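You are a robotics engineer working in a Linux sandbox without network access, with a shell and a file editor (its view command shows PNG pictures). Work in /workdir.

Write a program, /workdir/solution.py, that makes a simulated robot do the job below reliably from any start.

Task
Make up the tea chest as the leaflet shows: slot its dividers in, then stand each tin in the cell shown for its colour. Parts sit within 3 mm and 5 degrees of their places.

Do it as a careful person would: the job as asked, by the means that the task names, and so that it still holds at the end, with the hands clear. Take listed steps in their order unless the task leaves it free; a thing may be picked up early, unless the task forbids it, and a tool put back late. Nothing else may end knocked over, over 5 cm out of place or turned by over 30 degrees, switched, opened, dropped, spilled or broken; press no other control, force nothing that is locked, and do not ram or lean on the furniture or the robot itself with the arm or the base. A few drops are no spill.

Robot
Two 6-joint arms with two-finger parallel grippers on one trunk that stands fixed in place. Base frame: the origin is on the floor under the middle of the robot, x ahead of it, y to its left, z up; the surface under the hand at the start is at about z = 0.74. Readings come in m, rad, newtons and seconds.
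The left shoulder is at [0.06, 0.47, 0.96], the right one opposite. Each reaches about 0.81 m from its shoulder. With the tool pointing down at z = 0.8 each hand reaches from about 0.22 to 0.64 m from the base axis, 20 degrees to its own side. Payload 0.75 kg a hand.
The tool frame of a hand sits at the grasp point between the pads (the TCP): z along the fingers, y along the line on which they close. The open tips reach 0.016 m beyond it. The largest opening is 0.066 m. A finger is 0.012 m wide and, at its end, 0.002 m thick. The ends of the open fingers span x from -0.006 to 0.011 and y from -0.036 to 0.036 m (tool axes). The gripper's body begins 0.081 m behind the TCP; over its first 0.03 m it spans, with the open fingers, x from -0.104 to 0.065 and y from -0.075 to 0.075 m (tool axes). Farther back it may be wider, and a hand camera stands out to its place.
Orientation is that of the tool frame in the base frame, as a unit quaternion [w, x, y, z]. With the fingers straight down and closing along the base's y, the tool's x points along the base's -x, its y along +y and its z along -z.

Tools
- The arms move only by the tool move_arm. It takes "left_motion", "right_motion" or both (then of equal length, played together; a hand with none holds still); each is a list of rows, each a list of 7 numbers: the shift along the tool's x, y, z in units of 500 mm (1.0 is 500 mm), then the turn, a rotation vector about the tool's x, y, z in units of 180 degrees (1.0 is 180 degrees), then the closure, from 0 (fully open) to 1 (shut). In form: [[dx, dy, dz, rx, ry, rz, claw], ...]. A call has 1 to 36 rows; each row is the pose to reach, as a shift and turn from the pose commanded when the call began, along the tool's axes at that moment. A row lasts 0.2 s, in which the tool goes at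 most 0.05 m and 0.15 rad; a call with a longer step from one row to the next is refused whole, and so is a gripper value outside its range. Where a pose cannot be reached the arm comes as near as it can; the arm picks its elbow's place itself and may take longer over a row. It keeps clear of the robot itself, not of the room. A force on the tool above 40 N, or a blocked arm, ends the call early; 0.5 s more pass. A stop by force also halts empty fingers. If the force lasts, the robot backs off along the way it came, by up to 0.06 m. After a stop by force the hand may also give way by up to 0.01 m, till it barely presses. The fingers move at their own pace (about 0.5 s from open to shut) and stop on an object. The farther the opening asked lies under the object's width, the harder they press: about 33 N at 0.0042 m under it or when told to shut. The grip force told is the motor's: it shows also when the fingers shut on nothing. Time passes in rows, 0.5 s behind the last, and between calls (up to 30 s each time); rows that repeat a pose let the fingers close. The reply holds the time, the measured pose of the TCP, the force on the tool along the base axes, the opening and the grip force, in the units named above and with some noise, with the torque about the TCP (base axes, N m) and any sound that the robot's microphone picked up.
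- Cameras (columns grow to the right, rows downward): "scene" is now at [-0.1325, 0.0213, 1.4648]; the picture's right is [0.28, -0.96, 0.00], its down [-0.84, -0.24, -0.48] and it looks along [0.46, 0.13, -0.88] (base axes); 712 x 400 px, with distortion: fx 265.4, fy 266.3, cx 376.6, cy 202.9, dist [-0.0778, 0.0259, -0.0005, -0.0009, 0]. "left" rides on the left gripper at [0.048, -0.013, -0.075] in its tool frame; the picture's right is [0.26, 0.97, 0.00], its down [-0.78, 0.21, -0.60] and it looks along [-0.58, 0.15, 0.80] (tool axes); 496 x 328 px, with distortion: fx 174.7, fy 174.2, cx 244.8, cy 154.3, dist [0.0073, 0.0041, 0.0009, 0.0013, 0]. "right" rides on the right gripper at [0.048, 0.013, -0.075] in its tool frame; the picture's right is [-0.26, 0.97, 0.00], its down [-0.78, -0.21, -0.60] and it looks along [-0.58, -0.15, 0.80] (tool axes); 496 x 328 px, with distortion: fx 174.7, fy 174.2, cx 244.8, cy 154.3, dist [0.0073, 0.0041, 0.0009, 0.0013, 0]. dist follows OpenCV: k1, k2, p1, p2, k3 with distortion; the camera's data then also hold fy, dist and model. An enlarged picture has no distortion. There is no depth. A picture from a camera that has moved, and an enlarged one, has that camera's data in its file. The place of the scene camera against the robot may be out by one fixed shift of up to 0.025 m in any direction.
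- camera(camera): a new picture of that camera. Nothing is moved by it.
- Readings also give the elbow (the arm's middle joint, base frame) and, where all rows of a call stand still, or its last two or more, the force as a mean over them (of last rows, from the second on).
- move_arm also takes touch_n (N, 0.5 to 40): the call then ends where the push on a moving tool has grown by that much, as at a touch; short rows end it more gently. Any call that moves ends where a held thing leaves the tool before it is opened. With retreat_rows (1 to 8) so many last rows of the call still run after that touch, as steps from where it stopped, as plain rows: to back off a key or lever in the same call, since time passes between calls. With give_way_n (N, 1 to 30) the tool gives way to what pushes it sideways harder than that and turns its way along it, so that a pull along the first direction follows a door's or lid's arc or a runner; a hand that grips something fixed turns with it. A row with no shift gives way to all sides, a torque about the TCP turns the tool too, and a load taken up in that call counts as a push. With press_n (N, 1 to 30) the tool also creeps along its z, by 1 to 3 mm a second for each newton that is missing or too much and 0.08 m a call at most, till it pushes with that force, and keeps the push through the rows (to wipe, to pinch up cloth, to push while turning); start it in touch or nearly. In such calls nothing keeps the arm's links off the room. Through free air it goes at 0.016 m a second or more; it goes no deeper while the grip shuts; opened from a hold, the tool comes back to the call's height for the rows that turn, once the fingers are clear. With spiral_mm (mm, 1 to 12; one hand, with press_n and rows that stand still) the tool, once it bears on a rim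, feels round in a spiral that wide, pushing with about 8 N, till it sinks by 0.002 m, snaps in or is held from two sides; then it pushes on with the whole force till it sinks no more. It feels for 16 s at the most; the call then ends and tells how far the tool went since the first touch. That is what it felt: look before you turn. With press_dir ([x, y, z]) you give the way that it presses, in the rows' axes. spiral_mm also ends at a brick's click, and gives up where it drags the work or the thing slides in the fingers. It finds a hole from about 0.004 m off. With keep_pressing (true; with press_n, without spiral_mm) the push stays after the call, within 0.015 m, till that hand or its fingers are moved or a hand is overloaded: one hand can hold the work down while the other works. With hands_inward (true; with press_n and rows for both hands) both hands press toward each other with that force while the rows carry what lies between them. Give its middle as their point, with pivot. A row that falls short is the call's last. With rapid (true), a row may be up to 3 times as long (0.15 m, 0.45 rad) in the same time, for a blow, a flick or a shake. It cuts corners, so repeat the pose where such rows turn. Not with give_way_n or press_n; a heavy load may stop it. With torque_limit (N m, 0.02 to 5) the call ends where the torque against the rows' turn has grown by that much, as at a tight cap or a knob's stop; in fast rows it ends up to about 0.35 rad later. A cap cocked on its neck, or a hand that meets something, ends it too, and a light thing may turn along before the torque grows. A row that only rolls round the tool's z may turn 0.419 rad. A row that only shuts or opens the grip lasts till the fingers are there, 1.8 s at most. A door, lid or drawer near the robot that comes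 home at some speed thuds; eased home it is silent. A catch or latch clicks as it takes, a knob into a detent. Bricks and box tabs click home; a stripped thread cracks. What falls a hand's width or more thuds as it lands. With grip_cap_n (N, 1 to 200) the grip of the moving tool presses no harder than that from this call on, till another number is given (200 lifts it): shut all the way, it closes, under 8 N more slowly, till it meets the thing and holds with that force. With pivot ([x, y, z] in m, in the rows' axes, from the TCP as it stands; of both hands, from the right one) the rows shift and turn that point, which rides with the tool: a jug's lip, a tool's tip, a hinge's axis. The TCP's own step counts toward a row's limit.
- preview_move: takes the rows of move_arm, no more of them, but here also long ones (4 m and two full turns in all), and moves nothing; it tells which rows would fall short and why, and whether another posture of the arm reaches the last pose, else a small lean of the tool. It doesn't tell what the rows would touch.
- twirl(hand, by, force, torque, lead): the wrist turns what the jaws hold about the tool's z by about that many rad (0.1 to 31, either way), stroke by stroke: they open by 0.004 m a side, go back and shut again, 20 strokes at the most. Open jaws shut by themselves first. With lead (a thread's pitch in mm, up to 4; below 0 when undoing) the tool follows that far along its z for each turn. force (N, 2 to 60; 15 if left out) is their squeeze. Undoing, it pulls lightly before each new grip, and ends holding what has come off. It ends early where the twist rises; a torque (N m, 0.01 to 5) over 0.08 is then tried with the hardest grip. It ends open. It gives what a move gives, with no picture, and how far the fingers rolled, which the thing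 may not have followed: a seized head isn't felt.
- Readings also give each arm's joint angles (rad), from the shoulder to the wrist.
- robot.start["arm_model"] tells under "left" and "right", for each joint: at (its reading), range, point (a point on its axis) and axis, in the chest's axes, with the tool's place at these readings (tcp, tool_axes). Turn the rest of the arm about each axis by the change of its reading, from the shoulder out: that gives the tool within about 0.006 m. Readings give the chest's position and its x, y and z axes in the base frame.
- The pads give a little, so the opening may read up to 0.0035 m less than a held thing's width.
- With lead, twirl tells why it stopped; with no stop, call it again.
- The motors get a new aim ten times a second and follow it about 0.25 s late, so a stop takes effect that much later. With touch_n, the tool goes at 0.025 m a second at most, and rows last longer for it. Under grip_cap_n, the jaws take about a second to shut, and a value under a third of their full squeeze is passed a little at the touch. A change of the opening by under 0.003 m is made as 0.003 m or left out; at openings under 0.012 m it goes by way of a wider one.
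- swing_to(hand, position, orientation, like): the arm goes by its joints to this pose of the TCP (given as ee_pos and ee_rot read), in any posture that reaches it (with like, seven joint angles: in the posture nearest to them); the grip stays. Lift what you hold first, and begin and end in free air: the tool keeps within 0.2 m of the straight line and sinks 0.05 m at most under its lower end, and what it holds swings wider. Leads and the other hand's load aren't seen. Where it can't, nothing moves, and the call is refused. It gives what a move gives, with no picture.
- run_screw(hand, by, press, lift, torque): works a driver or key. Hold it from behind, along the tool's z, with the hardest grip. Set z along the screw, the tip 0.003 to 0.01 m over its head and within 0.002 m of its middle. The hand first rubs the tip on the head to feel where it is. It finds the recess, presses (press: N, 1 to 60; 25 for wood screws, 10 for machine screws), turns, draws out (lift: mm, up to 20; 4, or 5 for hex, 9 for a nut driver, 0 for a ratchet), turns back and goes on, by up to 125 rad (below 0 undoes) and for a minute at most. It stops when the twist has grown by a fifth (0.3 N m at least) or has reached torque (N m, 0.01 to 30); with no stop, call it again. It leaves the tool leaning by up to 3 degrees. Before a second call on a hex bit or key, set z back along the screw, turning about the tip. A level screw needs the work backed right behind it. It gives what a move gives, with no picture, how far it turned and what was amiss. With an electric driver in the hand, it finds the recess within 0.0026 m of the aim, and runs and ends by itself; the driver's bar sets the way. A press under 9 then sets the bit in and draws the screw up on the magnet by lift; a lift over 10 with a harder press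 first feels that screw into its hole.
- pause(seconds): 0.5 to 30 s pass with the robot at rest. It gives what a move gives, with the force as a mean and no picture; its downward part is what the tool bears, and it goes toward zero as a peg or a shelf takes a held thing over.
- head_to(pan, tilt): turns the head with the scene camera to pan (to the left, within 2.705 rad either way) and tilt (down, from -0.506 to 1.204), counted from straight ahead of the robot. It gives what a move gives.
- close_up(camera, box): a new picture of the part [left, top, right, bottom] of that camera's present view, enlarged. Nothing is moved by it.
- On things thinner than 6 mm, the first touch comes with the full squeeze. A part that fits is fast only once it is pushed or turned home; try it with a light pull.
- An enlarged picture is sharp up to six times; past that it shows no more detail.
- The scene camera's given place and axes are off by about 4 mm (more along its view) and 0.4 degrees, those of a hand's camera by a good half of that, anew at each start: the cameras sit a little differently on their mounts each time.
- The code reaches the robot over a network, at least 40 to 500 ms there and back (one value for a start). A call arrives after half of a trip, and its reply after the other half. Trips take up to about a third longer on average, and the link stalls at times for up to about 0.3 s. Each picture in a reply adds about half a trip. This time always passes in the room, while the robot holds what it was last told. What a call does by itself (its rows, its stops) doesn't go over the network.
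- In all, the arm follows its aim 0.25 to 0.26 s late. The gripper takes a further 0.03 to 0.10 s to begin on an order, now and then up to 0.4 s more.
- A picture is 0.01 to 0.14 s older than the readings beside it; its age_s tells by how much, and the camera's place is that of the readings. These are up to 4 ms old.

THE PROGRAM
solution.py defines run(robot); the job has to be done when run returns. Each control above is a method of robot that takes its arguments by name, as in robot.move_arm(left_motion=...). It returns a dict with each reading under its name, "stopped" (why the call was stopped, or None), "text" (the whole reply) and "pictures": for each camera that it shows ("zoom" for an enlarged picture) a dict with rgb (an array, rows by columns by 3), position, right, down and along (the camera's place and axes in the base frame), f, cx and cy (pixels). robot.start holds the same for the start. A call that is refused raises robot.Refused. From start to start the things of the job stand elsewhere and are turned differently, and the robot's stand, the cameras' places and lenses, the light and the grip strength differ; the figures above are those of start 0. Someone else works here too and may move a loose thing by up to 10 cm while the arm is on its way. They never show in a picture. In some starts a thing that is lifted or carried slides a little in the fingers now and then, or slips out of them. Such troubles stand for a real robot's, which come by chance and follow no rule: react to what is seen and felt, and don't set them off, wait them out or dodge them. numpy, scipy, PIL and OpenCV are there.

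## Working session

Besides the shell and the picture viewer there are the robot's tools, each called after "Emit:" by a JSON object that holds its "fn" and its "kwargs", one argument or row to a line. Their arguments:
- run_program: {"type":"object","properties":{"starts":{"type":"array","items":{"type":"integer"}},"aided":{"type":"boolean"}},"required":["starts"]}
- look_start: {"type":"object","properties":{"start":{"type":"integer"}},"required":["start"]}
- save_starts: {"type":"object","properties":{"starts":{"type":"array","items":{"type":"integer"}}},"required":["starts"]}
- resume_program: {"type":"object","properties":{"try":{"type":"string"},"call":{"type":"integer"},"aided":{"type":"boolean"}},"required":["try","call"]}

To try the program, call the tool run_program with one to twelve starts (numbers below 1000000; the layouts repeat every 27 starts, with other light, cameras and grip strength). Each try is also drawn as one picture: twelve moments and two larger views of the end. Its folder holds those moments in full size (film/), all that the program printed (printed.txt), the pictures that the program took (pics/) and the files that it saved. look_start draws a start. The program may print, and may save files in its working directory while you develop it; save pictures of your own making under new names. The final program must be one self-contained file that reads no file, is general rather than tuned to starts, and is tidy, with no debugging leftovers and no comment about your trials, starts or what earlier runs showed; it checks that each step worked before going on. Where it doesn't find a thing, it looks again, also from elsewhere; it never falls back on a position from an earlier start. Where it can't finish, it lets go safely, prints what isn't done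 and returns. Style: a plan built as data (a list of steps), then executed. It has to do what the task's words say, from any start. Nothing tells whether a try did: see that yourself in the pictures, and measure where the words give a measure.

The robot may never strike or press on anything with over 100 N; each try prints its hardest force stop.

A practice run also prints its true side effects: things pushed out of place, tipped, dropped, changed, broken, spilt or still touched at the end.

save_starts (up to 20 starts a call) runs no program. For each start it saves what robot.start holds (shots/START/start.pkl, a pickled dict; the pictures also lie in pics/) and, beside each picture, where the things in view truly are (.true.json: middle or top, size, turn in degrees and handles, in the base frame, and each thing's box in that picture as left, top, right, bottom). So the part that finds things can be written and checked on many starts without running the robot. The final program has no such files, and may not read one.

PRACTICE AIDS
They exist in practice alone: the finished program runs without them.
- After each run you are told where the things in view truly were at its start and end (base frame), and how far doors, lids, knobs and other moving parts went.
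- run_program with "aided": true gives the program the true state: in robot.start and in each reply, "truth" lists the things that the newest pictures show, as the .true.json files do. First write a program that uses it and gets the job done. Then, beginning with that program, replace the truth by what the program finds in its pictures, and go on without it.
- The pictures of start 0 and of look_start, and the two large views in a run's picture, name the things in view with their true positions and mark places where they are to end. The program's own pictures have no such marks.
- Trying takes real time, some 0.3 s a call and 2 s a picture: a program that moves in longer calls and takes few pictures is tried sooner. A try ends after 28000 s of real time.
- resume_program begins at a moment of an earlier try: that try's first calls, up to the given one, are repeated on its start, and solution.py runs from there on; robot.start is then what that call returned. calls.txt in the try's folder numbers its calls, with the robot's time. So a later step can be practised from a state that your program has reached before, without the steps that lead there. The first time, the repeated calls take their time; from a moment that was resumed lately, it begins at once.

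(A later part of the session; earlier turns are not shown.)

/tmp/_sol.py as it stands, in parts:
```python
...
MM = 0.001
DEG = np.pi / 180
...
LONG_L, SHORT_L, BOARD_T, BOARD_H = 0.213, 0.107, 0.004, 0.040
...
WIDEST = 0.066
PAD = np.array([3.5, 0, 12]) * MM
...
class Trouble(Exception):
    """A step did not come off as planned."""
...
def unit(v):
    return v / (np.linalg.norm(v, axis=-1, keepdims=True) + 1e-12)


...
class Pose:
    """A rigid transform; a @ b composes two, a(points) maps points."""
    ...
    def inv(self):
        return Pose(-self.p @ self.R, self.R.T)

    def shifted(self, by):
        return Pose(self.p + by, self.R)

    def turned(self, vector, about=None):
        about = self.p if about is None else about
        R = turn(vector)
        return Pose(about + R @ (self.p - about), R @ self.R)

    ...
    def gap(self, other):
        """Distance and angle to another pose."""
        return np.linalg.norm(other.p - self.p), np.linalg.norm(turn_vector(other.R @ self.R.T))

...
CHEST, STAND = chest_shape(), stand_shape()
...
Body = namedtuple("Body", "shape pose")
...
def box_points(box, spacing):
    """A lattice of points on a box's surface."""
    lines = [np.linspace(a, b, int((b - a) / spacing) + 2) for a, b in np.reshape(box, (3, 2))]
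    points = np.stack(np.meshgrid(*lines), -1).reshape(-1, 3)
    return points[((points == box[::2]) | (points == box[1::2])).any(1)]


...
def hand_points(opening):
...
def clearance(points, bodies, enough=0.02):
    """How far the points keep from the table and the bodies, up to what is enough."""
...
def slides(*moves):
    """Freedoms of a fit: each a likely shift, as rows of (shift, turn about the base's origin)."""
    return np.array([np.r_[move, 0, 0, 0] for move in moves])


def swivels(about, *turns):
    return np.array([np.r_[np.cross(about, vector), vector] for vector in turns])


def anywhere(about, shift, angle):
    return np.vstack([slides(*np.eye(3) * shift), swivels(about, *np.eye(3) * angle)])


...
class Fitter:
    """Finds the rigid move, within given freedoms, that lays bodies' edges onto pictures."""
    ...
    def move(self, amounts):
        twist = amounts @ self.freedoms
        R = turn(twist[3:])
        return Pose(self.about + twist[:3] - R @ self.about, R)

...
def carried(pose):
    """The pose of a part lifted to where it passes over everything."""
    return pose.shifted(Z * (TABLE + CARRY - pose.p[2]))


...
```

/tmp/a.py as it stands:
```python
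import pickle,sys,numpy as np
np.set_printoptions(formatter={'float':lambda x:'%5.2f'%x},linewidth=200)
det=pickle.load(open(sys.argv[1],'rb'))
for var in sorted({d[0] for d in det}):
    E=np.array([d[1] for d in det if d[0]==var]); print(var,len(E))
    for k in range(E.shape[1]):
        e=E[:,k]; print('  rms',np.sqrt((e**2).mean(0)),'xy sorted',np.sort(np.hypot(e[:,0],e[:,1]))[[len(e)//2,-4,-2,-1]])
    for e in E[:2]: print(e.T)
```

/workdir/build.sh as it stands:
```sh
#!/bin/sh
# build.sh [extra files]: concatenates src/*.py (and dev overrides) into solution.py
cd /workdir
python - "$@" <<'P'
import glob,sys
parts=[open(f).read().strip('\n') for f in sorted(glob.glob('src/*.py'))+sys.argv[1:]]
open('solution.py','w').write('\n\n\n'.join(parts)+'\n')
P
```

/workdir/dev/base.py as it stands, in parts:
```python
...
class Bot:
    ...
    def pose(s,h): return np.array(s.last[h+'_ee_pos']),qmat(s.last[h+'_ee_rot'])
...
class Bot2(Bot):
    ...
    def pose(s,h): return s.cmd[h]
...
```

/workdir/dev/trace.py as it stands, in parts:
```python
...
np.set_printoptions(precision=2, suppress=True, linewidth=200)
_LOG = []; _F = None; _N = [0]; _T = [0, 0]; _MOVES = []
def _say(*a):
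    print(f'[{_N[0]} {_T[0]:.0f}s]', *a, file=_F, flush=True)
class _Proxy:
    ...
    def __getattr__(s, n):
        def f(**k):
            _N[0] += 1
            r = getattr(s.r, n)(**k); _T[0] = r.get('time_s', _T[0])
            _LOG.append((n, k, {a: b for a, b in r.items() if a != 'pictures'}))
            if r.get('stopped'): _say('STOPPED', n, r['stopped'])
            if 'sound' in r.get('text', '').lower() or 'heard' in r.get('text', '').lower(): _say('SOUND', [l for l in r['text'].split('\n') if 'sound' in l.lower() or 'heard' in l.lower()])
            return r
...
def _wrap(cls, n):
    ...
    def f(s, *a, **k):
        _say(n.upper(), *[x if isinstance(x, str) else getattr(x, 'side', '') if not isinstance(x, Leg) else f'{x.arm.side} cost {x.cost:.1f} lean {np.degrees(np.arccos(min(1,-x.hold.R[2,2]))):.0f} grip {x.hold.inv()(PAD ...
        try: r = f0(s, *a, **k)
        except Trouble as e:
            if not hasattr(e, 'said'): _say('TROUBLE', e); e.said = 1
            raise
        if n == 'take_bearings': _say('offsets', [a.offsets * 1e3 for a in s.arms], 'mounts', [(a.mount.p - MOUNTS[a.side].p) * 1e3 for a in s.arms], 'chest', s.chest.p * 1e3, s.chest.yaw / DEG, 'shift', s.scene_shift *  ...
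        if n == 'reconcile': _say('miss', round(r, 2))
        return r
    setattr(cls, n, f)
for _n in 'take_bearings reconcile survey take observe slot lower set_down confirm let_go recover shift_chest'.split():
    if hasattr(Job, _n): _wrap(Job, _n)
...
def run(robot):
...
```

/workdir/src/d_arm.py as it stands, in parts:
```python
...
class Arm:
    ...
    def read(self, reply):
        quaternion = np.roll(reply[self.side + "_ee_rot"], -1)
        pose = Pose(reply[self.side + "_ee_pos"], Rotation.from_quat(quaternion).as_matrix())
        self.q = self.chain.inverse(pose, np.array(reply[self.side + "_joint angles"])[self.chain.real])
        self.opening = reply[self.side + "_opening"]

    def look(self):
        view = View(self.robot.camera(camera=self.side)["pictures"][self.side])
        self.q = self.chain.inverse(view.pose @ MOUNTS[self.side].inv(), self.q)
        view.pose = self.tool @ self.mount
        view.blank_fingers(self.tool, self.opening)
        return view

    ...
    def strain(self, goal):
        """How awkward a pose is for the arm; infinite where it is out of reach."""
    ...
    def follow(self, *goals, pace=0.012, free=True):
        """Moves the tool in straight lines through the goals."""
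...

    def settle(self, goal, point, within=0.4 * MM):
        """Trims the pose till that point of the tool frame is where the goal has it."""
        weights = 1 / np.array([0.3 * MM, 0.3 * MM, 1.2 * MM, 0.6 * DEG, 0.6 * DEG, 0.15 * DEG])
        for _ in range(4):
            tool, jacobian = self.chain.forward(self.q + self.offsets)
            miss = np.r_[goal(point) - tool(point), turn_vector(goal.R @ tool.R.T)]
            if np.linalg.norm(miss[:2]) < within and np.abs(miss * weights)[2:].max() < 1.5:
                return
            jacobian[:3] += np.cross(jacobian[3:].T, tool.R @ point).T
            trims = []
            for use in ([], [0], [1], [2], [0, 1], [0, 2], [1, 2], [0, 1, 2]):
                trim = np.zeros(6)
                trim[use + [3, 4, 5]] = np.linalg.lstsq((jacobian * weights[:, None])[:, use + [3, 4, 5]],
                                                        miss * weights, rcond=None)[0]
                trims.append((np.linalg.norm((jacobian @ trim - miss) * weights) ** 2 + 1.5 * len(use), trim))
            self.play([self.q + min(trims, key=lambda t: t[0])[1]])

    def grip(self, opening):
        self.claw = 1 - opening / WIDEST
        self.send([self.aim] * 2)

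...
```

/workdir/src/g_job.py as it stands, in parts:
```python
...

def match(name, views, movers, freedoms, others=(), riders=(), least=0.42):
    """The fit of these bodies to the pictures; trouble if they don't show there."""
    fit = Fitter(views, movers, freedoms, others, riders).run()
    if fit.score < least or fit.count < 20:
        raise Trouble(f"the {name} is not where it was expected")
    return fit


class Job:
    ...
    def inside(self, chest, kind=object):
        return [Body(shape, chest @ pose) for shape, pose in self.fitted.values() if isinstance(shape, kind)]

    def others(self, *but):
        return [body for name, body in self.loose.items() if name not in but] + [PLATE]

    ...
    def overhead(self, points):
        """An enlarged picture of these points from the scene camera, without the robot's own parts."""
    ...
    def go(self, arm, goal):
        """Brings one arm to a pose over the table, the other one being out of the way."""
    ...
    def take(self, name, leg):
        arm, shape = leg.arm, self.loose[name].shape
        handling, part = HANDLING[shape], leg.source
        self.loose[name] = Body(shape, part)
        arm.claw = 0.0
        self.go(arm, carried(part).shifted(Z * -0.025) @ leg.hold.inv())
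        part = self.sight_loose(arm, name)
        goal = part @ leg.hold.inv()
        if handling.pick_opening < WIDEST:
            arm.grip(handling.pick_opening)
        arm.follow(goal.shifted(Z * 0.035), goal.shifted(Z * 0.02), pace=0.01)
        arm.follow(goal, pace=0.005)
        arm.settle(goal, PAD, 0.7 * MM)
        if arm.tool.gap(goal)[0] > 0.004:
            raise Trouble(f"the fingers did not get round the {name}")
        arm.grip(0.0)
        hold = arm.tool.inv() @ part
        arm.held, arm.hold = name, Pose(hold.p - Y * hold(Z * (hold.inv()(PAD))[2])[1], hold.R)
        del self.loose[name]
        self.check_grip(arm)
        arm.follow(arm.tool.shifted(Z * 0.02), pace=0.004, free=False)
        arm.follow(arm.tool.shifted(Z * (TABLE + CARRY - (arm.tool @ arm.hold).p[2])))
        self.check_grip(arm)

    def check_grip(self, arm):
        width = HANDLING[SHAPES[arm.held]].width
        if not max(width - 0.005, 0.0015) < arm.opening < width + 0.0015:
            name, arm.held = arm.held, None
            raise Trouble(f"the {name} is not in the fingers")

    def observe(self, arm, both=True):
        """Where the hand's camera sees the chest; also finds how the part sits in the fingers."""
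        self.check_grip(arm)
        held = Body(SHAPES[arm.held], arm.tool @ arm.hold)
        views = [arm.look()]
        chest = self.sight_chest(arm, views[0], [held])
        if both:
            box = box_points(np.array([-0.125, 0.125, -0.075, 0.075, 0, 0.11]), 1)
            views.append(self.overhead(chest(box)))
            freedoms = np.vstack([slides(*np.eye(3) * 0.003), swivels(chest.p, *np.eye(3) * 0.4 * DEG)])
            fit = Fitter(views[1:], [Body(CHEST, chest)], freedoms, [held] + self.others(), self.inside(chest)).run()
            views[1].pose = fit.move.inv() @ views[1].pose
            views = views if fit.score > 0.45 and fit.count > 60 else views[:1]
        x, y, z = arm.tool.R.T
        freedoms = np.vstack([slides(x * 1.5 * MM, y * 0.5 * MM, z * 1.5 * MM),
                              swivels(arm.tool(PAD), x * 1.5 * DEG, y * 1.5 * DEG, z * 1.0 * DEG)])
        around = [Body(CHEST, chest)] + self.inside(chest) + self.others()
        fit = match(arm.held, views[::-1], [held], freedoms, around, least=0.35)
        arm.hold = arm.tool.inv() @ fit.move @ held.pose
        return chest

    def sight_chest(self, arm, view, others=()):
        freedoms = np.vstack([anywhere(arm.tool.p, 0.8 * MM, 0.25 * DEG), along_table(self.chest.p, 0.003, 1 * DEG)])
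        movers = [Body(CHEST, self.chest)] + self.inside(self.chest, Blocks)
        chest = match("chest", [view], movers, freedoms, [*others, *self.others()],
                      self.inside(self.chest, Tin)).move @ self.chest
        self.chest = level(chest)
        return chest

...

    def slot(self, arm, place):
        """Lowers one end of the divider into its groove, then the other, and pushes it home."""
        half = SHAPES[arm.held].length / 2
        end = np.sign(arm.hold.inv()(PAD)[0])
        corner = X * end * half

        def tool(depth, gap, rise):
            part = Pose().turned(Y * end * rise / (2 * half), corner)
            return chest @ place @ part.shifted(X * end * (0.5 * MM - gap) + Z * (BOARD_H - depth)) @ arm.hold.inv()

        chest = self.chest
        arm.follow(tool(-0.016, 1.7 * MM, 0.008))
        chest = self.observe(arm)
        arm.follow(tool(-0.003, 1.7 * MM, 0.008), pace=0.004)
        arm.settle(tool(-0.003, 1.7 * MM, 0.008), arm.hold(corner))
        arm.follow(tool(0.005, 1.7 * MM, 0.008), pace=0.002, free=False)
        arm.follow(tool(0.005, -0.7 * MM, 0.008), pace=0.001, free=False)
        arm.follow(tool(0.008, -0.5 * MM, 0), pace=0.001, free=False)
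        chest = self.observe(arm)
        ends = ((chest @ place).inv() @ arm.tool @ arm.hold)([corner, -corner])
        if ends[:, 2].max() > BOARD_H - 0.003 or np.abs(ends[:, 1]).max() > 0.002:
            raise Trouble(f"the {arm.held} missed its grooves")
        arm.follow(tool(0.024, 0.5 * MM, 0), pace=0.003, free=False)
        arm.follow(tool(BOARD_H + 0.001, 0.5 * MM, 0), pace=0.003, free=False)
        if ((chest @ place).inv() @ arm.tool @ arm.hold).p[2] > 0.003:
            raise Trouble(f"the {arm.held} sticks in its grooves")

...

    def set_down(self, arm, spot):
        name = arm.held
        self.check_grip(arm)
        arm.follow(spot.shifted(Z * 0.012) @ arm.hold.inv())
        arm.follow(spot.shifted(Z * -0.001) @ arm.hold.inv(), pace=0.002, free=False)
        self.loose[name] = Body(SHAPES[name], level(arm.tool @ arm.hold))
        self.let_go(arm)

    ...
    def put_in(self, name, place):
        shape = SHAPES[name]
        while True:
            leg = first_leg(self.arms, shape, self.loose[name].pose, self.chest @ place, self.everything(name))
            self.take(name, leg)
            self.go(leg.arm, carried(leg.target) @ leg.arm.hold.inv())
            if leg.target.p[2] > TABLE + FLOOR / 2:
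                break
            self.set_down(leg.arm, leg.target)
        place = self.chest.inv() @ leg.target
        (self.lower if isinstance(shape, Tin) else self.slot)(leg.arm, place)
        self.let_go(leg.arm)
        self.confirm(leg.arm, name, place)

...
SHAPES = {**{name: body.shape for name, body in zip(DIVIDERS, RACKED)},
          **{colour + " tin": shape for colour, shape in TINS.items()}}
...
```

Emit:
{"fn": "run_program", "kwargs": {
  "starts": [3],
  "aided": true
}}

```text
start 3: the program crashed; ended at 600 s after 437 calls; force stops 0; side effects: none; picture: runs/018_start3/film.png
truly, at the start (base frame, m): bamboo tea chest middle [0.338, 0.09, 0.763], turned 80.0 degrees; long divider middle [0.505, 0.427, 0.766], turned -86.0 degrees; short divider middle [0.398, 0.419, 0.766], turned -86.0 degrees; short divider middle [0.434, 0.422, 0.766], turned -86.0 degrees; short divider middle [0.47, 0.425, 0.766], turned -86.0 degrees; green tea tin middle [0.481, 0.103, 0.773], turned -115.0 degrees; yellow tea tin middle [0.403, -0.371, 0.773], turned 23.0 degrees; red tea tin middle [0.511, -0.109, 0.773], turned -9.0 degrees; cream tea tin middle [0.319, -0.157, 0.773], turned 112.0 degrees; blue tea tin middle [0.504, 0.02, 0.773], turned 94.0 degrees; black tea tin middle [0.427, -0.152, 0.773], turned 51.0 degrees; orange tea tin middle [0.286, -0.347, 0.773], turned -151.0 degrees; purple tea tin middle [0.549, -0.183, 0.773], turned 12.0 degrees; divider stand middle [0.452, 0.423, 0.749], turned -86.0 degrees; leaflet middle [0.726, 0.159, 0.873], turned -89.0 degrees
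truly, at the end (base frame, m): bamboo tea chest middle [0.338, 0.09, 0.763], turned 80.0 degrees; long divider middle [0.505, 0.427, 0.766], turned -86.0 degrees; short divider middle [0.398, 0.419, 0.766], turned -86.0 degrees; short divider middle [0.434, 0.422, 0.766], turned -86.0 degrees; short divider middle [0.47, 0.425, 0.766], turned -86.0 degrees; green tea tin middle [0.481, 0.103, 0.773], turned -115.0 degrees; yellow tea tin middle [0.403, -0.371, 0.773], turned 23.0 degrees; red tea tin middle [0.511, -0.109, 0.773], turned -9.0 degrees; cream tea tin middle [0.319, -0.157, 0.773], turned 112.0 degrees; blue tea tin middle [0.504, 0.02, 0.773], turned 94.0 degrees; black tea tin middle [0.427, -0.152, 0.773], turned 51.0 degrees; orange tea tin middle [0.286, -0.347, 0.773], turned -151.0 degrees; purple tea tin middle [0.549, -0.183, 0.773], turned 12.0 degrees; black roller middle [0.31, -0.76, 0.752], turned -90.0 degrees; divider stand middle [0.452, 0.423, 0.749], turned -86.0 degrees; rusty roller middle [0.41, -0.77, 0.752], turned -90.0 degrees
```

```bash
cd /workdir; python /tmp/a.py runs/018_start3/det.pkl
```

```text
C 24
  rms [ 0.86  0.84  1.38  2.50  3.24  3.22] xy sorted [ 1.01  1.44  1.74  3.21]
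  rms [ 0.71  0.62  0.79  5.15  6.37  6.67] xy sorted [ 0.85  1.24  1.57  1.89]
  rms [ 0.45  0.69  0.55  6.37  7.66  7.06] xy sorted [ 0.66  1.36  1.51  1.57]
  rms [ 0.63  0.70  0.79  6.43  7.98  7.54] xy sorted [ 0.85  1.38  1.64  1.70]
  rms [ 0.72  0.52  0.98  6.73  8.26  7.19] xy sorted [ 0.69  1.27  1.56  1.99]
  rms [ 0.83  0.45  0.72  6.93  8.51  7.15] xy sorted [ 0.69  1.27  1.85  1.86]
  rms [ 0.59  0.60  0.88  6.51  8.27  6.97] xy sorted [ 0.74  1.27  1.58  1.61]
  rms [ 0.65  0.55  0.78  6.44  8.71  6.95] xy sorted [ 0.67  1.09  1.38  1.92]
[[ 0.24 -0.86  0.33 -0.01  0.85 -1.80  0.54  0.14]
 [ 0.06 -0.64  1.32 -0.04 -0.30 -0.42 -0.50  0.14]
 [-0.41  0.19 -1.33  0.47  0.88 -0.12  1.37  1.18]
 [ 1.80  1.80  4.95  7.59  4.44  4.20  6.53  3.38]
 [ 2.96  2.96 14.51 15.26  8.72  7.13 10.27  8.74]
 [-0.70 -0.70 -6.42 -6.23  1.20 -10.53 -12.70 -3.57]]
[[-0.35 -0.84 -0.43  1.13  1.26  0.36 -0.95 -0.28]
 [ 1.09 -0.11 -1.29 -0.62  0.60  0.30 -0.41  0.49]
 [ 0.61 -1.01  0.68  1.59  0.81 -0.09  0.11  0.31]
 [-3.20  2.10  4.83 -1.42 -1.28 -1.28 -3.20 -7.04]
 [-2.97  4.68  6.28  3.17 -3.21 -3.21 -2.97 -2.48]
 [-2.73  4.52 -5.15 -6.51 -2.23 -2.23 -2.73 -3.72]]
D 24
  rms [ 0.84  0.81  0.83  2.81  3.19  3.72] xy sorted [ 1.13  1.61  1.67  1.75]
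  rms [ 0.97  0.78  1.16  3.77  4.31  4.38] xy sorted [ 1.12  1.85  2.05  2.13]
  rms [ 1.34  0.89  1.25  5.21  6.53  5.23] xy sorted [ 1.17  2.38  2.80  3.05]
  rms [ 1.05  0.84  0.91  5.71  7.57  5.98] xy sorted [ 1.11  1.74  2.58  2.84]
  rms [ 0.76  0.68  0.93  6.07  7.62  7.13] xy sorted [ 0.85  1.34  1.73  2.07]
[[-1.59 -2.04 -3.05 -2.03 -0.92]
 [-0.15 -0.13 -0.05 -0.18 -0.73]
 [-1.41 -1.62 -1.93 -0.63 -0.13]
 [ 1.56  2.00  3.58  4.96  5.90]
 [ 7.54 12.30 18.07 19.51 21.21]
 [ 0.06  0.08 -2.78 -4.72 -4.96]]
[[ 0.24  0.03  0.04  0.15  0.64]
 [-0.17  0.05  1.15  1.33  0.61]
 [-0.50  0.00  0.20 -0.20  1.00]
 [-1.04 -2.46 -0.54  0.88 -1.54]
 [-0.78 -0.60 -0.85 -1.03 -0.72]
 [ 6.13  3.71  4.21  6.63  8.05]]
```

```bash
cd /workdir
python - <<'E'
s=open('src/d_arm.py').read()
a=s.index('    def settle(self'); b=s.index('    def grip(self')
s=s[:a]+s[b:]
open('src/d_arm.py','w').write(s)
s=open('src/g_job.py').read()
s=s.replace('''        arm.follow(goal, pace=0.005)
        arm.settle(goal, PAD, 0.7 * MM)
        if arm.tool.gap(goal)[0] > 0.004:
            raise Trouble(f"the fingers did not get round the {name}")
        arm.grip(0.0)
        hold = arm.tool.inv() @ part
        arm.held, arm.hold = name, Pose(hold.p - Y * hold(Z * (hold.inv()(PAD))[2])[1], hold.R)
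''','''        arm.follow(goal.shifted(Z * 0.006), pace=0.005)
        arm.follow(goal, pace=0.003)
        if arm.tool.gap(goal)[0] > 0.005:
            raise Trouble(f"the fingers did not get round the {name}")
        arm.grip(0.0)
        arm.held, arm.hold = name, squared(arm.tool.inv() @ part)
''')
s=s.replace('''def match(name''','''def squared(hold):
    """A part's pose in the tool frame, brought into the plane between the pads."""
    hold = hold.turned(np.cross(hold.R[:, 1], Y) * np.sign(hold.R[1, 1]), PAD)
    return hold.shifted(-Y * hold.p[1])


def match(name''')
a=s.index('    def observe(self'); b=s.index('    def sight_chest(self')
s=s[:a]+'''    def observe(self, arm, slide, twist):
        """Where the hand's camera sees the chest; also finds how the part sits in the fingers."""
        self.check_grip(arm)
        held = Body(SHAPES[arm.held], arm.tool @ squared(arm.hold))
        view = arm.look()
        chest = self.sight_chest(arm, view, [held])
        above = self.overhead(chest(box_points(np.array([-0.125, 0.125, -0.075, 0.075, 0, 0.13]), 1)))
        freedoms = anywhere(chest.p, 0.003, 0.4 * DEG)
        fit = Fitter([above], [Body(CHEST, chest)], freedoms, [held] + self.others(), self.inside(chest)).run()
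        above.pose = fit.move.inv() @ above.pose
        views = [above, view] if fit.score > 0.45 and fit.count > 60 else [view]
        x, y, z = arm.tool.R.T
        freedoms = np.vstack([slides(x * slide, y * 0.5 * MM, z * slide),
                              swivels(arm.tool(PAD), x * 0.4 * DEG, y * twist, z * 0.2 * DEG)])
        around = [Body(CHEST, chest)] + self.inside(chest) + self.others()
        arm.hold = arm.tool.inv() @ match(arm.held, views, [held], freedoms, around, least=0.35).move @ held.pose
        return chest

    def show(self, arm, over):
        """Holds the part over the chest, its side to the scene camera as far as can be, and sees how it sits."""
        tool, sight = over @ arm.hold.inv(), unit((over.p - self.wide.pose.p) * [1, 1, 0])
        options = [tool.turned(Z * angle * DEG, tool(PAD)) for angle in range(-75, 76, 15)]

        def drawback(pose):
            edge_on = max(0.75 - abs(sight @ pose.R[:, 1]), 0)
            cramped = clearance(pose(hand_points(WIDEST)), [self.loose["leaflet"]]) < 0.005
            return arm.strain(pose) + 20 * edge_on + pose.gap(tool)[1] + 100 * cramped

        self.go(arm, min(options, key=drawback))
        self.observe(arm, 0.004, 4 * DEG)

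'''+s[b:]
a=s.index('    def slot(self'); b=s.index('    def set_down(self')
s=s[:a]+'''    def enter(self, arm, above, within):
        """Lowers the part into an opening; where it meets the edge, lifts it a little and tries again."""
        for dx, dy in ((0, 0), (0, 0), (1, 1), (-1, -1), (1, -1), (-1, 1)):
            shift = np.array([dx, dy, 0]) * 0.7 * MM
            arm.follow(above.shifted(shift + Z * 0.006), pace=0.005)
            arm.follow(above.shifted(shift), pace=0.003)
            arm.follow(within.shifted(shift), pace=0.002, free=False)
            if arm.tool.p[2] - within.p[2] < 0.0035:
                return
            arm.follow(above.shifted(Z * 0.012), pace=0.005, free=False)
        raise Trouble(f"the {arm.held} does not go in")

    def press_home(self, arm, home):
        """Pushes the part straight down from where it is to its seat."""
        for share in (0.45, 0.7, 1.0):
            goal = Pose(arm.tool.p + Z * share * (home.p[2] - MM - arm.tool.p[2]), home.R)
            arm.follow(goal, pace=0.003, free=False)
            if arm.tool.p[2] - goal.p[2] > 0.0045:
                raise Trouble(f"the {arm.held} sticks on its way down")

    def slot(self, arm, place):
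        """Lowers one end of the divider into its groove, then the other, and pushes it home."""
        half = SHAPES[arm.held].length / 2
        end = np.sign(arm.hold.inv()(PAD)[0])
        corner = X * end * half

        def tool(depth, gap, rise):
            part = Pose().turned(Y * end * rise / (2 * half), corner)
            return chest @ place @ part.shifted(X * end * (0.5 * MM - gap) + Z * (BOARD_H - depth)) @ arm.hold.inv()

        chest = self.chest
        self.show(arm, carried(chest @ place))
        self.go(arm, carried(chest @ place) @ arm.hold.inv())
        arm.follow(tool(-0.018, 1.8 * MM, 0.009))
        chest = self.observe(arm, 0.6 * MM, 0.5 * DEG)
        self.enter(arm, tool(-0.003, 1.8 * MM, 0.009), tool(0.006, 1.8 * MM, 0.009))
        arm.follow(tool(0.006, -1.5 * MM, 0.009), pace=0.001, free=False)
        arm.follow(tool(0.008, -1.5 * MM, 0), pace=0.001, free=False)
        self.press_home(arm, tool(BOARD_H, 0, 0))

    def lower(self, arm, place):
        """Lowers the tin into its cell."""
        def tool(height):
            return (chest @ place).shifted(Z * height) @ arm.hold.inv()

        self.go(arm, carried(self.chest @ place) @ arm.hold.inv())
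        chest = self.observe(arm, 0.003, 3 * DEG)
        self.enter(arm, tool(BOARD_H + 0.004), tool(BOARD_H - 0.008))
        self.press_home(arm, tool(0))

'''+s[b:]
s=s.replace('''            self.go(leg.arm, carried(leg.target) @ leg.arm.hold.inv())
            if leg.target''','''            if leg.target''')
s=s.replace('''        name = arm.held
        self.check_grip(arm)
''','''        name = arm.held
        self.go(arm, carried(spot) @ arm.hold.inv())
        self.check_grip(arm)
''')
open('src/g_job.py','w').write(s)
s=open('dev/trace.py').read()
s=s.replace("        if n == 'reconcile'","""        if n == 'observe':
            h = a[0].hold; _say('hold: pad in part', h.inv()(PAD) * 1e3, 'lat', round(h(h.inv()(PAD) * [1, 0, 1])[1] * 1e3, 2), 'roll,yaw', h.R[[2, 0], 1] / DEG, 'lean', round(np.arctan2(h.R[0, 2], -h.R[2, 2]) / DEG, 2))
            for t in _TR[0]:
                if a[0].held.split()[-2] in t['name'] and t['centre'][2] > .79: _say('   truth', t['centre'], t['yaw'], t['tilt'], 'mine', (a[0].tool @ h)(SHAPES[a[0].held].centre) * 1e3)
        if n == 'reconcile'""")
s=s.replace("_MOVES = []","_MOVES = []; _TR = [[]]").replace("            if r.get('stopped')","            if r.get('truth'): _TR[0] = r['truth']\n            if r.get('stopped')")
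s=s.replace("observe slot","observe enter press_home slot")
open('dev/trace.py','w').write(s)
E
./build.sh dev/trace.py
```

```text
(no output)
```

Emit:
{"fn": "run_program", "kwargs": {
  "starts": [2],
  "aided": true
}}

```text
start 2: the program ran to its end; ended at 430 s after 231 calls; force stops 0; side effects: none; picture: runs/019_start2/film.png
truly, at the start (base frame, m): bamboo tea chest middle [0.457, 0.156, 0.763], turned -89.0 degrees; long divider middle [0.555, 0.416, 0.766], turned -95.0 degrees; short divider middle [0.447, 0.425, 0.766], turned -95.0 degrees; short divider middle [0.483, 0.422, 0.766], turned -95.0 degrees; short divider middle [0.519, 0.419, 0.766], turned -95.0 degrees; green tea tin middle [0.614, 0.093, 0.773], turned 137.0 degrees; yellow tea tin middle [0.468, -0.102, 0.773], turned -39.0 degrees; red tea tin middle [0.304, -0.343, 0.773], turned 166.0 degrees; cream tea tin middle [0.524, -0.012, 0.773], turned -176.0 degrees; blue tea tin middle [0.6, 0.21, 0.773], turned 63.0 degrees; black tea tin middle [0.336, -0.073, 0.773], turned -80.0 degrees; orange tea tin middle [0.573, -0.169, 0.773], turned -25.0 degrees; purple tea tin middle [0.38, -0.158, 0.773], turned 89.0 degrees; divider stand middle [0.501, 0.421, 0.749], turned -95.0 degrees
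truly, at the end (base frame, m): bamboo tea chest middle [0.458, 0.155, 0.763], turned -88.0 degrees; long divider middle [0.459, 0.155, 0.767], turned 92.0 degrees; short divider middle [0.461, 0.102, 0.767], turned 2.0 degrees; short divider middle [0.459, 0.155, 0.767], turned 2.0 degrees; short divider middle [0.457, 0.208, 0.767], turned 2.0 degrees; green tea tin middle [0.614, 0.093, 0.773], turned 137.0 degrees; yellow tea tin middle [0.468, -0.102, 0.773], turned -39.0 degrees; red tea tin middle [0.485, 0.128, 0.78], turned -131.0 degrees; cream tea tin middle [0.486, 0.077, 0.78], turned -172.0 degrees; blue tea tin middle [0.6, 0.21, 0.773], turned 63.0 degrees; black tea tin middle [0.336, -0.073, 0.773], turned -80.0 degrees; orange tea tin middle [0.573, -0.169, 0.773], turned -25.0 degrees; purple tea tin middle [0.434, 0.073, 0.78], turned 106.0 degrees; leaflet middle [0.787, 0.087, 0.873], turned -96.0 degrees; divider stand middle [0.5, 0.421, 0.749], turned -95.0 degrees
firm(leg.arm, name, place)
    ~~~~~~~~~~~~^^^^^^^^^^^^^^^^^^^^^^
  File "solution.py", line 1397, in f
    try: r = f0(s, *a, **k)
             ~~^^^^^^^^^^^^
  File "solution.py", line 1309, in confirm
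    raise Trouble(f"the {name} is not seated")
<run_path>.Trouble: the purple tin is not seated
```

```bash
cd /workdir && wc -l src/*.py dev/*.py && cat build.sh
```

```text
  111 src/a_head.py
  192 src/b_shapes.py
  208 src/c_vision.py
  196 src/d_arm.py
  117 src/e_survey.py
  109 src/f_plan.py
  407 src/g_job.py
   46 dev/base.py
   31 dev/dbg.py
   16 dev/e1.py
   20 dev/e2.py
   25 dev/e3.py
   38 dev/e4.py
   32 dev/e5.py
   15 dev/e6.py
   59 dev/fingerfit.py
   91 dev/fit0.py
   28 dev/kin.py
   12 dev/mont.py
   39 dev/pl.py
   20 dev/sv.py
   27 dev/t1.py
   48 dev/t2.py
   71 dev/trace.py
 1958 total
#!/bin/sh
# build.sh [extra files]: concatenates src/*.py (and dev overrides) into solution.py
cd /workdir
python - "$@" <<'P'
import glob,sys
parts=[open(f).read().strip('\n') for f in sorted(glob.glob('src/*.py'))+sys.argv[1:]]
open('solution.py','w').write('\n\n\n'.join(parts)+'\n')
P
```

```bash
cd /workdir && cat src/a_head.py src/b_shapes.py
```

```text
"""Make up the tea chest: slot the dividers in, then stand each tin in its cell."""
from collections import namedtuple
from functools import cached_property

import cv2
import numpy as np
from scipy.ndimage import gaussian_filter1d
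from scipy.optimize import least_squares, linear_sum_assignment
from scipy.spatial.transform import Rotation

MM = 0.001
DEG = np.pi / 180
X, Y, Z = np.eye(3)

# The parts. A part's origin is the middle of its underside; the chest's label faces its -y.
TABLE = 0.74
CHEST_L, CHEST_W, RIM, FLOOR = 0.224, 0.118, 0.0467, 0.0067
WALL, GROOVE_DEPTH, GROOVE_W, PITCH = 0.008, 0.003, 0.0048, 0.053
LONG_L, SHORT_L, BOARD_T, BOARD_H = 0.213, 0.107, 0.004, 0.040
STAND_SLOTS, STAND_FLOOR, STAND_H = (0.054, 0.018, -0.018, -0.054), 0.006, 0.018
TIN_R, TIN_H = 0.023, 0.066

# Colours of top faces, as they look beside a table top of neutral grey.
GREY, BAMBOO, WALNUT, SLATE = (1.0, 1.0, 1.0), (1.15, 0.93, 0.64), (0.62, 0.45, 0.34), (0.49, 0.49, 0.53)
TIN_COLOURS = {
    "black": (0.38, 0.38, 0.38), "blue": (0.50, 0.65, 1.04), "cream": (1.38, 1.31, 1.18),
    "green": (0.56, 0.88, 0.64), "orange": (1.44, 0.84, 0.53), "purple": (0.85, 0.62, 1.05),
    "red": (1.10, 0.54, 0.51), "yellow": (1.35, 1.10, 0.33),
}

# The hand, in its tool frame. Sections through a finger: z, least and most x, least and most y beyond the pad.
WIDEST = 0.066
PAD = np.array([3.5, 0, 12]) * MM
FINGER = np.array([
    (16, -1.3, 8.4, 0.1, 2.2), (-20, -13.9, 15.8, 3.5, 17.2), (-36, -23, 21, 3, 23), (-43, -28, 27, 3, 24),
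    (-49, -30, 29, 3, 24), (-55, -27, 27, 3, 24), (-59, -22, 22, 3, 24), (-72, -22, 22, 3, 24),
]) * MM
HAND_BOXES = np.array([
    (-32, 32, -75, 75, -105, -72), (33, 66, -28, 28, -90, -60),
    (-104, -20, -25, 25, -135, -81), (-35, 35, -35, 35, -230, -105),
]) * MM


class Trouble(Exception):
    """A step did not come off as planned."""


# ---------------------------------------------------------------- geometry

def turn(vector):
    return cv2.Rodrigues(np.array(vector, float))[0]


def turn_vector(matrix):
    return Rotation.from_matrix(matrix).as_rotvec()


def unit(v):
    return v / (np.linalg.norm(v, axis=-1, keepdims=True) + 1e-12)


def wrap(angle, period=2 * np.pi):
    return (angle + period / 2) % period - period / 2


class Pose:
    """A rigid transform; a @ b composes two, a(points) maps points."""

    def __init__(self, p=(0, 0, 0), R=None):
        self.p = np.array(p, float)
        self.R = np.eye(3) if R is None else np.array(R, float)

    def __matmul__(self, other):
        return Pose(self(other.p), self.R @ other.R)

    def __call__(self, points):
        return np.asarray(points, float) @ self.R.T + self.p

    def inv(self):
        return Pose(-self.p @ self.R, self.R.T)

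    def shifted(self, by):
        return Pose(self.p + by, self.R)

    def turned(self, vector, about=None):
        about = self.p if about is None else about
        R = turn(vector)
        return Pose(about + R @ (self.p - about), R @ self.R)

    def towards(self, other, share):
        step = turn_vector(other.R @ self.R.T)
        return Pose(self.p + share * (other.p - self.p), turn(share * step) @ self.R)

    def gap(self, other):
        """Distance and angle to another pose."""
        return np.linalg.norm(other.p - self.p), np.linalg.norm(turn_vector(other.R @ self.R.T))

    @property
    def yaw(self):
        return np.arctan2(self.R[1, 0], self.R[0, 0])


def on_table(x, y, yaw=0.0, height=0.0):
    return Pose((x, y, TABLE + height), turn(Z * yaw))


def hand_axes(heading, lean=0.0):
    """Fingers down, camera looking along heading, tips leaning that way by lean."""
    return turn(Z * heading) @ turn(-Y * lean) @ np.diag([-1.0, 1.0, -1.0])


# ---------------------------------------------------------------- shapes

class Blocks:
    """A part made of boxes, each given as (x0, x1, y0, y1, z0, z1, colour)."""

    def __init__(self, boxes):
        spans = np.sort(np.array([b[:6] for b in boxes]).reshape(-1, 3, 2), axis=2)
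        self.lo, self.hi = spans[..., 0], spans[..., 1]
        self.colours = np.array([b[6] for b in boxes])
        self.centre = (self.lo.min(0) + self.hi.max(0)) / 2
        self.radius = np.linalg.norm(self.hi.max(0) - self.centre)
        self.spans = spans

    @cached_property
    def samples(self):
        found = {}
        for span in self.spans:
            for axis in range(3):
                u, v = (axis + 1) % 3, (axis + 2) % 3
                for k in range(int(np.ceil(span[axis, 0] / MM - 0.4)), int(span[axis, 1] / MM + 1000.4) - 1000):
                    for a in span[u]:
                        for b in span[v]:
                            point = np.zeros(3)
                            point[[axis, u, v]] = (k + 0.5) * MM, a, b
                            found[tuple(np.round(point, 5))] = (*point, axis, k)
        rows = np.array(list(found.values()))
        return rows[:, :3], np.eye(3)[rows[:, 3].astype(int)], rows[:, 4].astype(int)

    def edges(self, eye):
        """Points a millimetre apart on the edges, with their directions and serial numbers."""
        return self.samples

    def hit(self, eye, rays):
        """Range, face number and colour of what each ray meets."""
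        inverse = 1 / np.where(np.abs(rays) < 1e-9, 1e-9, rays)[:, None]
        a, b = (self.lo - eye) * inverse, (self.hi - eye) * inverse
        near = np.minimum(a, b)
        entry = near.max(2)
        entry = np.where((entry < np.maximum(a, b).min(2)) & (entry > 0), entry, np.inf)
        box, row = entry.argmin(1), np.arange(len(rays))
        axis = near[row, box].argmax(1)
        plane = np.where(rays[row, axis] > 0, self.lo[box, axis], self.hi[box, axis])
        face = np.round(plane * 1e4).astype(int) * 3 + axis
        return entry[row, box], face, self.colours[box] * np.where(axis == 2, 1.0, 0.65)[:, None]

    def distance(self, points):
        outside = np.maximum(np.maximum(self.lo - points[:, None], points[:, None] - self.hi), 0)
        return np.linalg.norm(outside, axis=2).min(1)


class Tin:
    """An upright cylinder."""

    centre = Z * TIN_H / 2
    radius = np.hypot(TIN_R, TIN_H / 2)

    def __init__(self, colour):
        self.colour = np.array(colour)

    def edges(self, eye):
        angle = np.arange(144) * 2 * np.pi / 144
        ring = np.c_[np.cos(angle), np.sin(angle), 0 * angle]
        points = [ring * TIN_R, ring * TIN_R + Z * TIN_H]
        directions = [np.cross(Z, ring)] * 2
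        spread = np.arccos(min(1.0, TIN_R / (np.hypot(eye[0], eye[1]) + 1e-9)))
        heights = np.arange(2, 65)[:, None] * MM * Z
        for side in np.arctan2(eye[1], eye[0]) + np.array([-spread, spread]):
            points.append(TIN_R * np.array([np.cos(side), np.sin(side), 0]) + heights)
            directions.append(np.tile(Z, (len(heights), 1)))
        points = np.vstack(points)
        return points, np.vstack(directions), np.arange(len(points))

    def hit(self, eye, rays):
        a = (rays[:, :2] ** 2).sum(1) + 1e-12
        b = rays[:, :2] @ eye[:2]
        root = b * b - a * (eye[:2] @ eye[:2] - TIN_R ** 2)
        half = np.sqrt(np.maximum(root, 0))
        caps = (np.array([0, TIN_H]) - eye[2]) / np.where(np.abs(rays[:, 2:]) < 1e-9, 1e-9, rays[:, 2:])
        side, cap = (-b - half) / a, caps.min(1)
        entry = np.maximum(side, cap)
        met = (root > 0) & (entry > 0) & (entry < np.minimum((half - b) / a, caps.max(1)))
        lid = cap > side
        return np.where(met, entry, np.inf), lid.astype(int), self.colour * np.where(lid, 1.0, 0.75)[:, None]

    def distance(self, points):
        out = np.hypot(points[:, 0], points[:, 1]) - TIN_R
        return np.hypot(np.maximum(out, 0), np.maximum(np.abs(points[:, 2] - TIN_H / 2) - TIN_H / 2, 0))


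def between(ends, gaps, width):
    """The stretches that are left of -ends..ends once gaps of that width are cut out."""
    marks = [-ends] + [g + s * width / 2 for g in sorted(gaps) for s in (-1, 1)] + [ends]
    return list(zip(marks[::2], marks[1::2]))


def chest_shape():
    a, b = CHEST_L / 2, CHEST_W / 2
    shell = WALL - GROOVE_DEPTH
    boxes = [(-a, a, -b, b, 0, FLOOR, np.multiply(BAMBOO, 0.88))]
    for s in (-1, 1):
        boxes.append((-a, a, s * b, s * (b - shell), FLOOR, RIM, BAMBOO))
        boxes.append((s * a, s * (a - shell), -b, b, FLOOR, RIM, BAMBOO))
        for x0, x1 in between(a - WALL, (-PITCH, 0, PITCH), GROOVE_W):
            boxes.append((x0, x1, s * (b - shell), s * (b - WALL), FLOOR, RIM, BAMBOO))
        for y0, y1 in between(b - shell, (0,), GROOVE_W):
            boxes.append((s * (a - shell), s * (a - WALL), y0, y1, FLOOR, RIM, BAMBOO))
    return Blocks(boxes)


def divider_shape(length, notches, notched_half, whole_half):
    t = BOARD_T / 2
    boxes = [(-length / 2, length / 2, -t, t, *whole_half, WALNUT)]
    boxes += [(x0, x1, -t, t, *notched_half, WALNUT) for x0, x1 in between(length / 2, notches, GROOVE_W)]
    shape = Blocks(boxes)
    shape.length = length
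    return shape


def stand_shape():
    boxes = [(-0.045, 0.045, -0.07, 0.07, 0, STAND_FLOOR, SLATE)]
    boxes += [(-0.045, 0.045, y0, y1, STAND_FLOOR, STAND_H, SLATE)
              for y0, y1 in between(0.07, STAND_SLOTS, 0.005)]
    return Blocks(boxes)


LOWER, UPPER = (0, BOARD_H / 2), (BOARD_H / 2, BOARD_H)
CHEST, STAND = chest_shape(), stand_shape()
LONG = divider_shape(LONG_L, (-PITCH, 0, PITCH), UPPER, LOWER)
SHORT = divider_shape(SHORT_L, (0,), LOWER, UPPER)
TINS = {name: Tin(colour) for name, colour in TIN_COLOURS.items()}

Body = namedtuple("Body", "shape pose")

# The cells as the leaflet's view from above lists them, and the dividers in their stand.
CELLS = [np.array([x, y, 0]) * PITCH for y in (0.5, -0.5) for x in (-1.5, -0.5, 0.5, 1.5)]
RACKED = [Body(shape, Pose((0, y, STAND_FLOOR))) for shape, y in zip((LONG, SHORT, SHORT, SHORT), STAND_SLOTS)]

# The robot's own base plate, and the leaflet's sheet with the foot behind it.
PLATE = Body(Blocks([(-0.1, 0.182, -0.65, 0.65, 0.80, 0.836, SLATE)]), Pose())
SHEET = Pose(R=turn(X * 60 * DEG))
LEAFLET = Blocks([(-0.212, 0.212, 0.57 * z - 0.003, 0.19, z, z + 0.03, GREY) for z in np.arange(9) * 0.03])


def finger_sections(opening, side):
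    return np.array([[(x, side * (opening / 2 + y), z) for x in (x0, x1) for y in (y0, y1)]
                     for z, x0, x1, y0, y1 in FINGER])


def box_points(box, spacing):
    """A lattice of points on a box's surface."""
    lines = [np.linspace(a, b, int((b - a) / spacing) + 2) for a, b in np.reshape(box, (3, 2))]
    points = np.stack(np.meshgrid(*lines), -1).reshape(-1, 3)
    return points[((points == box[::2]) | (points == box[1::2])).any(1)]


HAND_POINTS = np.vstack([box_points(box, 0.022) for box in HAND_BOXES])


def hand_points(opening):
    points = [HAND_POINTS]
    for side in (-1, 1):
        corners = finger_sections(opening, side)
        rings = np.vstack([np.linspace(corners[0], corners[1], 10), corners[2:]])
        points += [rings.reshape(-1, 3), (rings + rings[:, [2, 3, 0, 1]]).reshape(-1, 3) / 2]
    return np.vstack(points)


def clearance(points, bodies, enough=0.02):
    """How far the points keep from the table and the bodies, up to what is enough."""
    least = min(enough, points[:, 2].min() - TABLE)
    for shape, pose in bodies:
        near = points[np.linalg.norm(points - pose(shape.centre), axis=1) < shape.radius + enough]
        if len(near):
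            least = min(least, shape.distance(pose.inv()(near)).min())
    return least


def cast(eye, rays, bodies):
    """What each ray meets first among the bodies and the table: range, face number, colour."""
    reach = np.where(rays[:, 2] < -1e-3, (TABLE - 0.02 - eye[2]) / np.minimum(rays[:, 2], -1e-3), 9.0)
    face, colour = np.zeros(len(rays), int), np.tile(GREY, (len(rays), 1))
    for number, (shape, pose) in enumerate(bodies, 1):
        offset = pose(shape.centre) - eye
        near = np.flatnonzero(offset @ offset - (rays @ offset) ** 2 < shape.radius ** 2)
        if len(near):
            t, f, c = shape.hit(pose.inv()(eye), rays[near] @ pose.R)
            first = t < reach[near]
            index = near[first]
            reach[index], face[index], colour[index] = t[first], f[first] + number * 100000, c[first]
    return reach, face, colour
```

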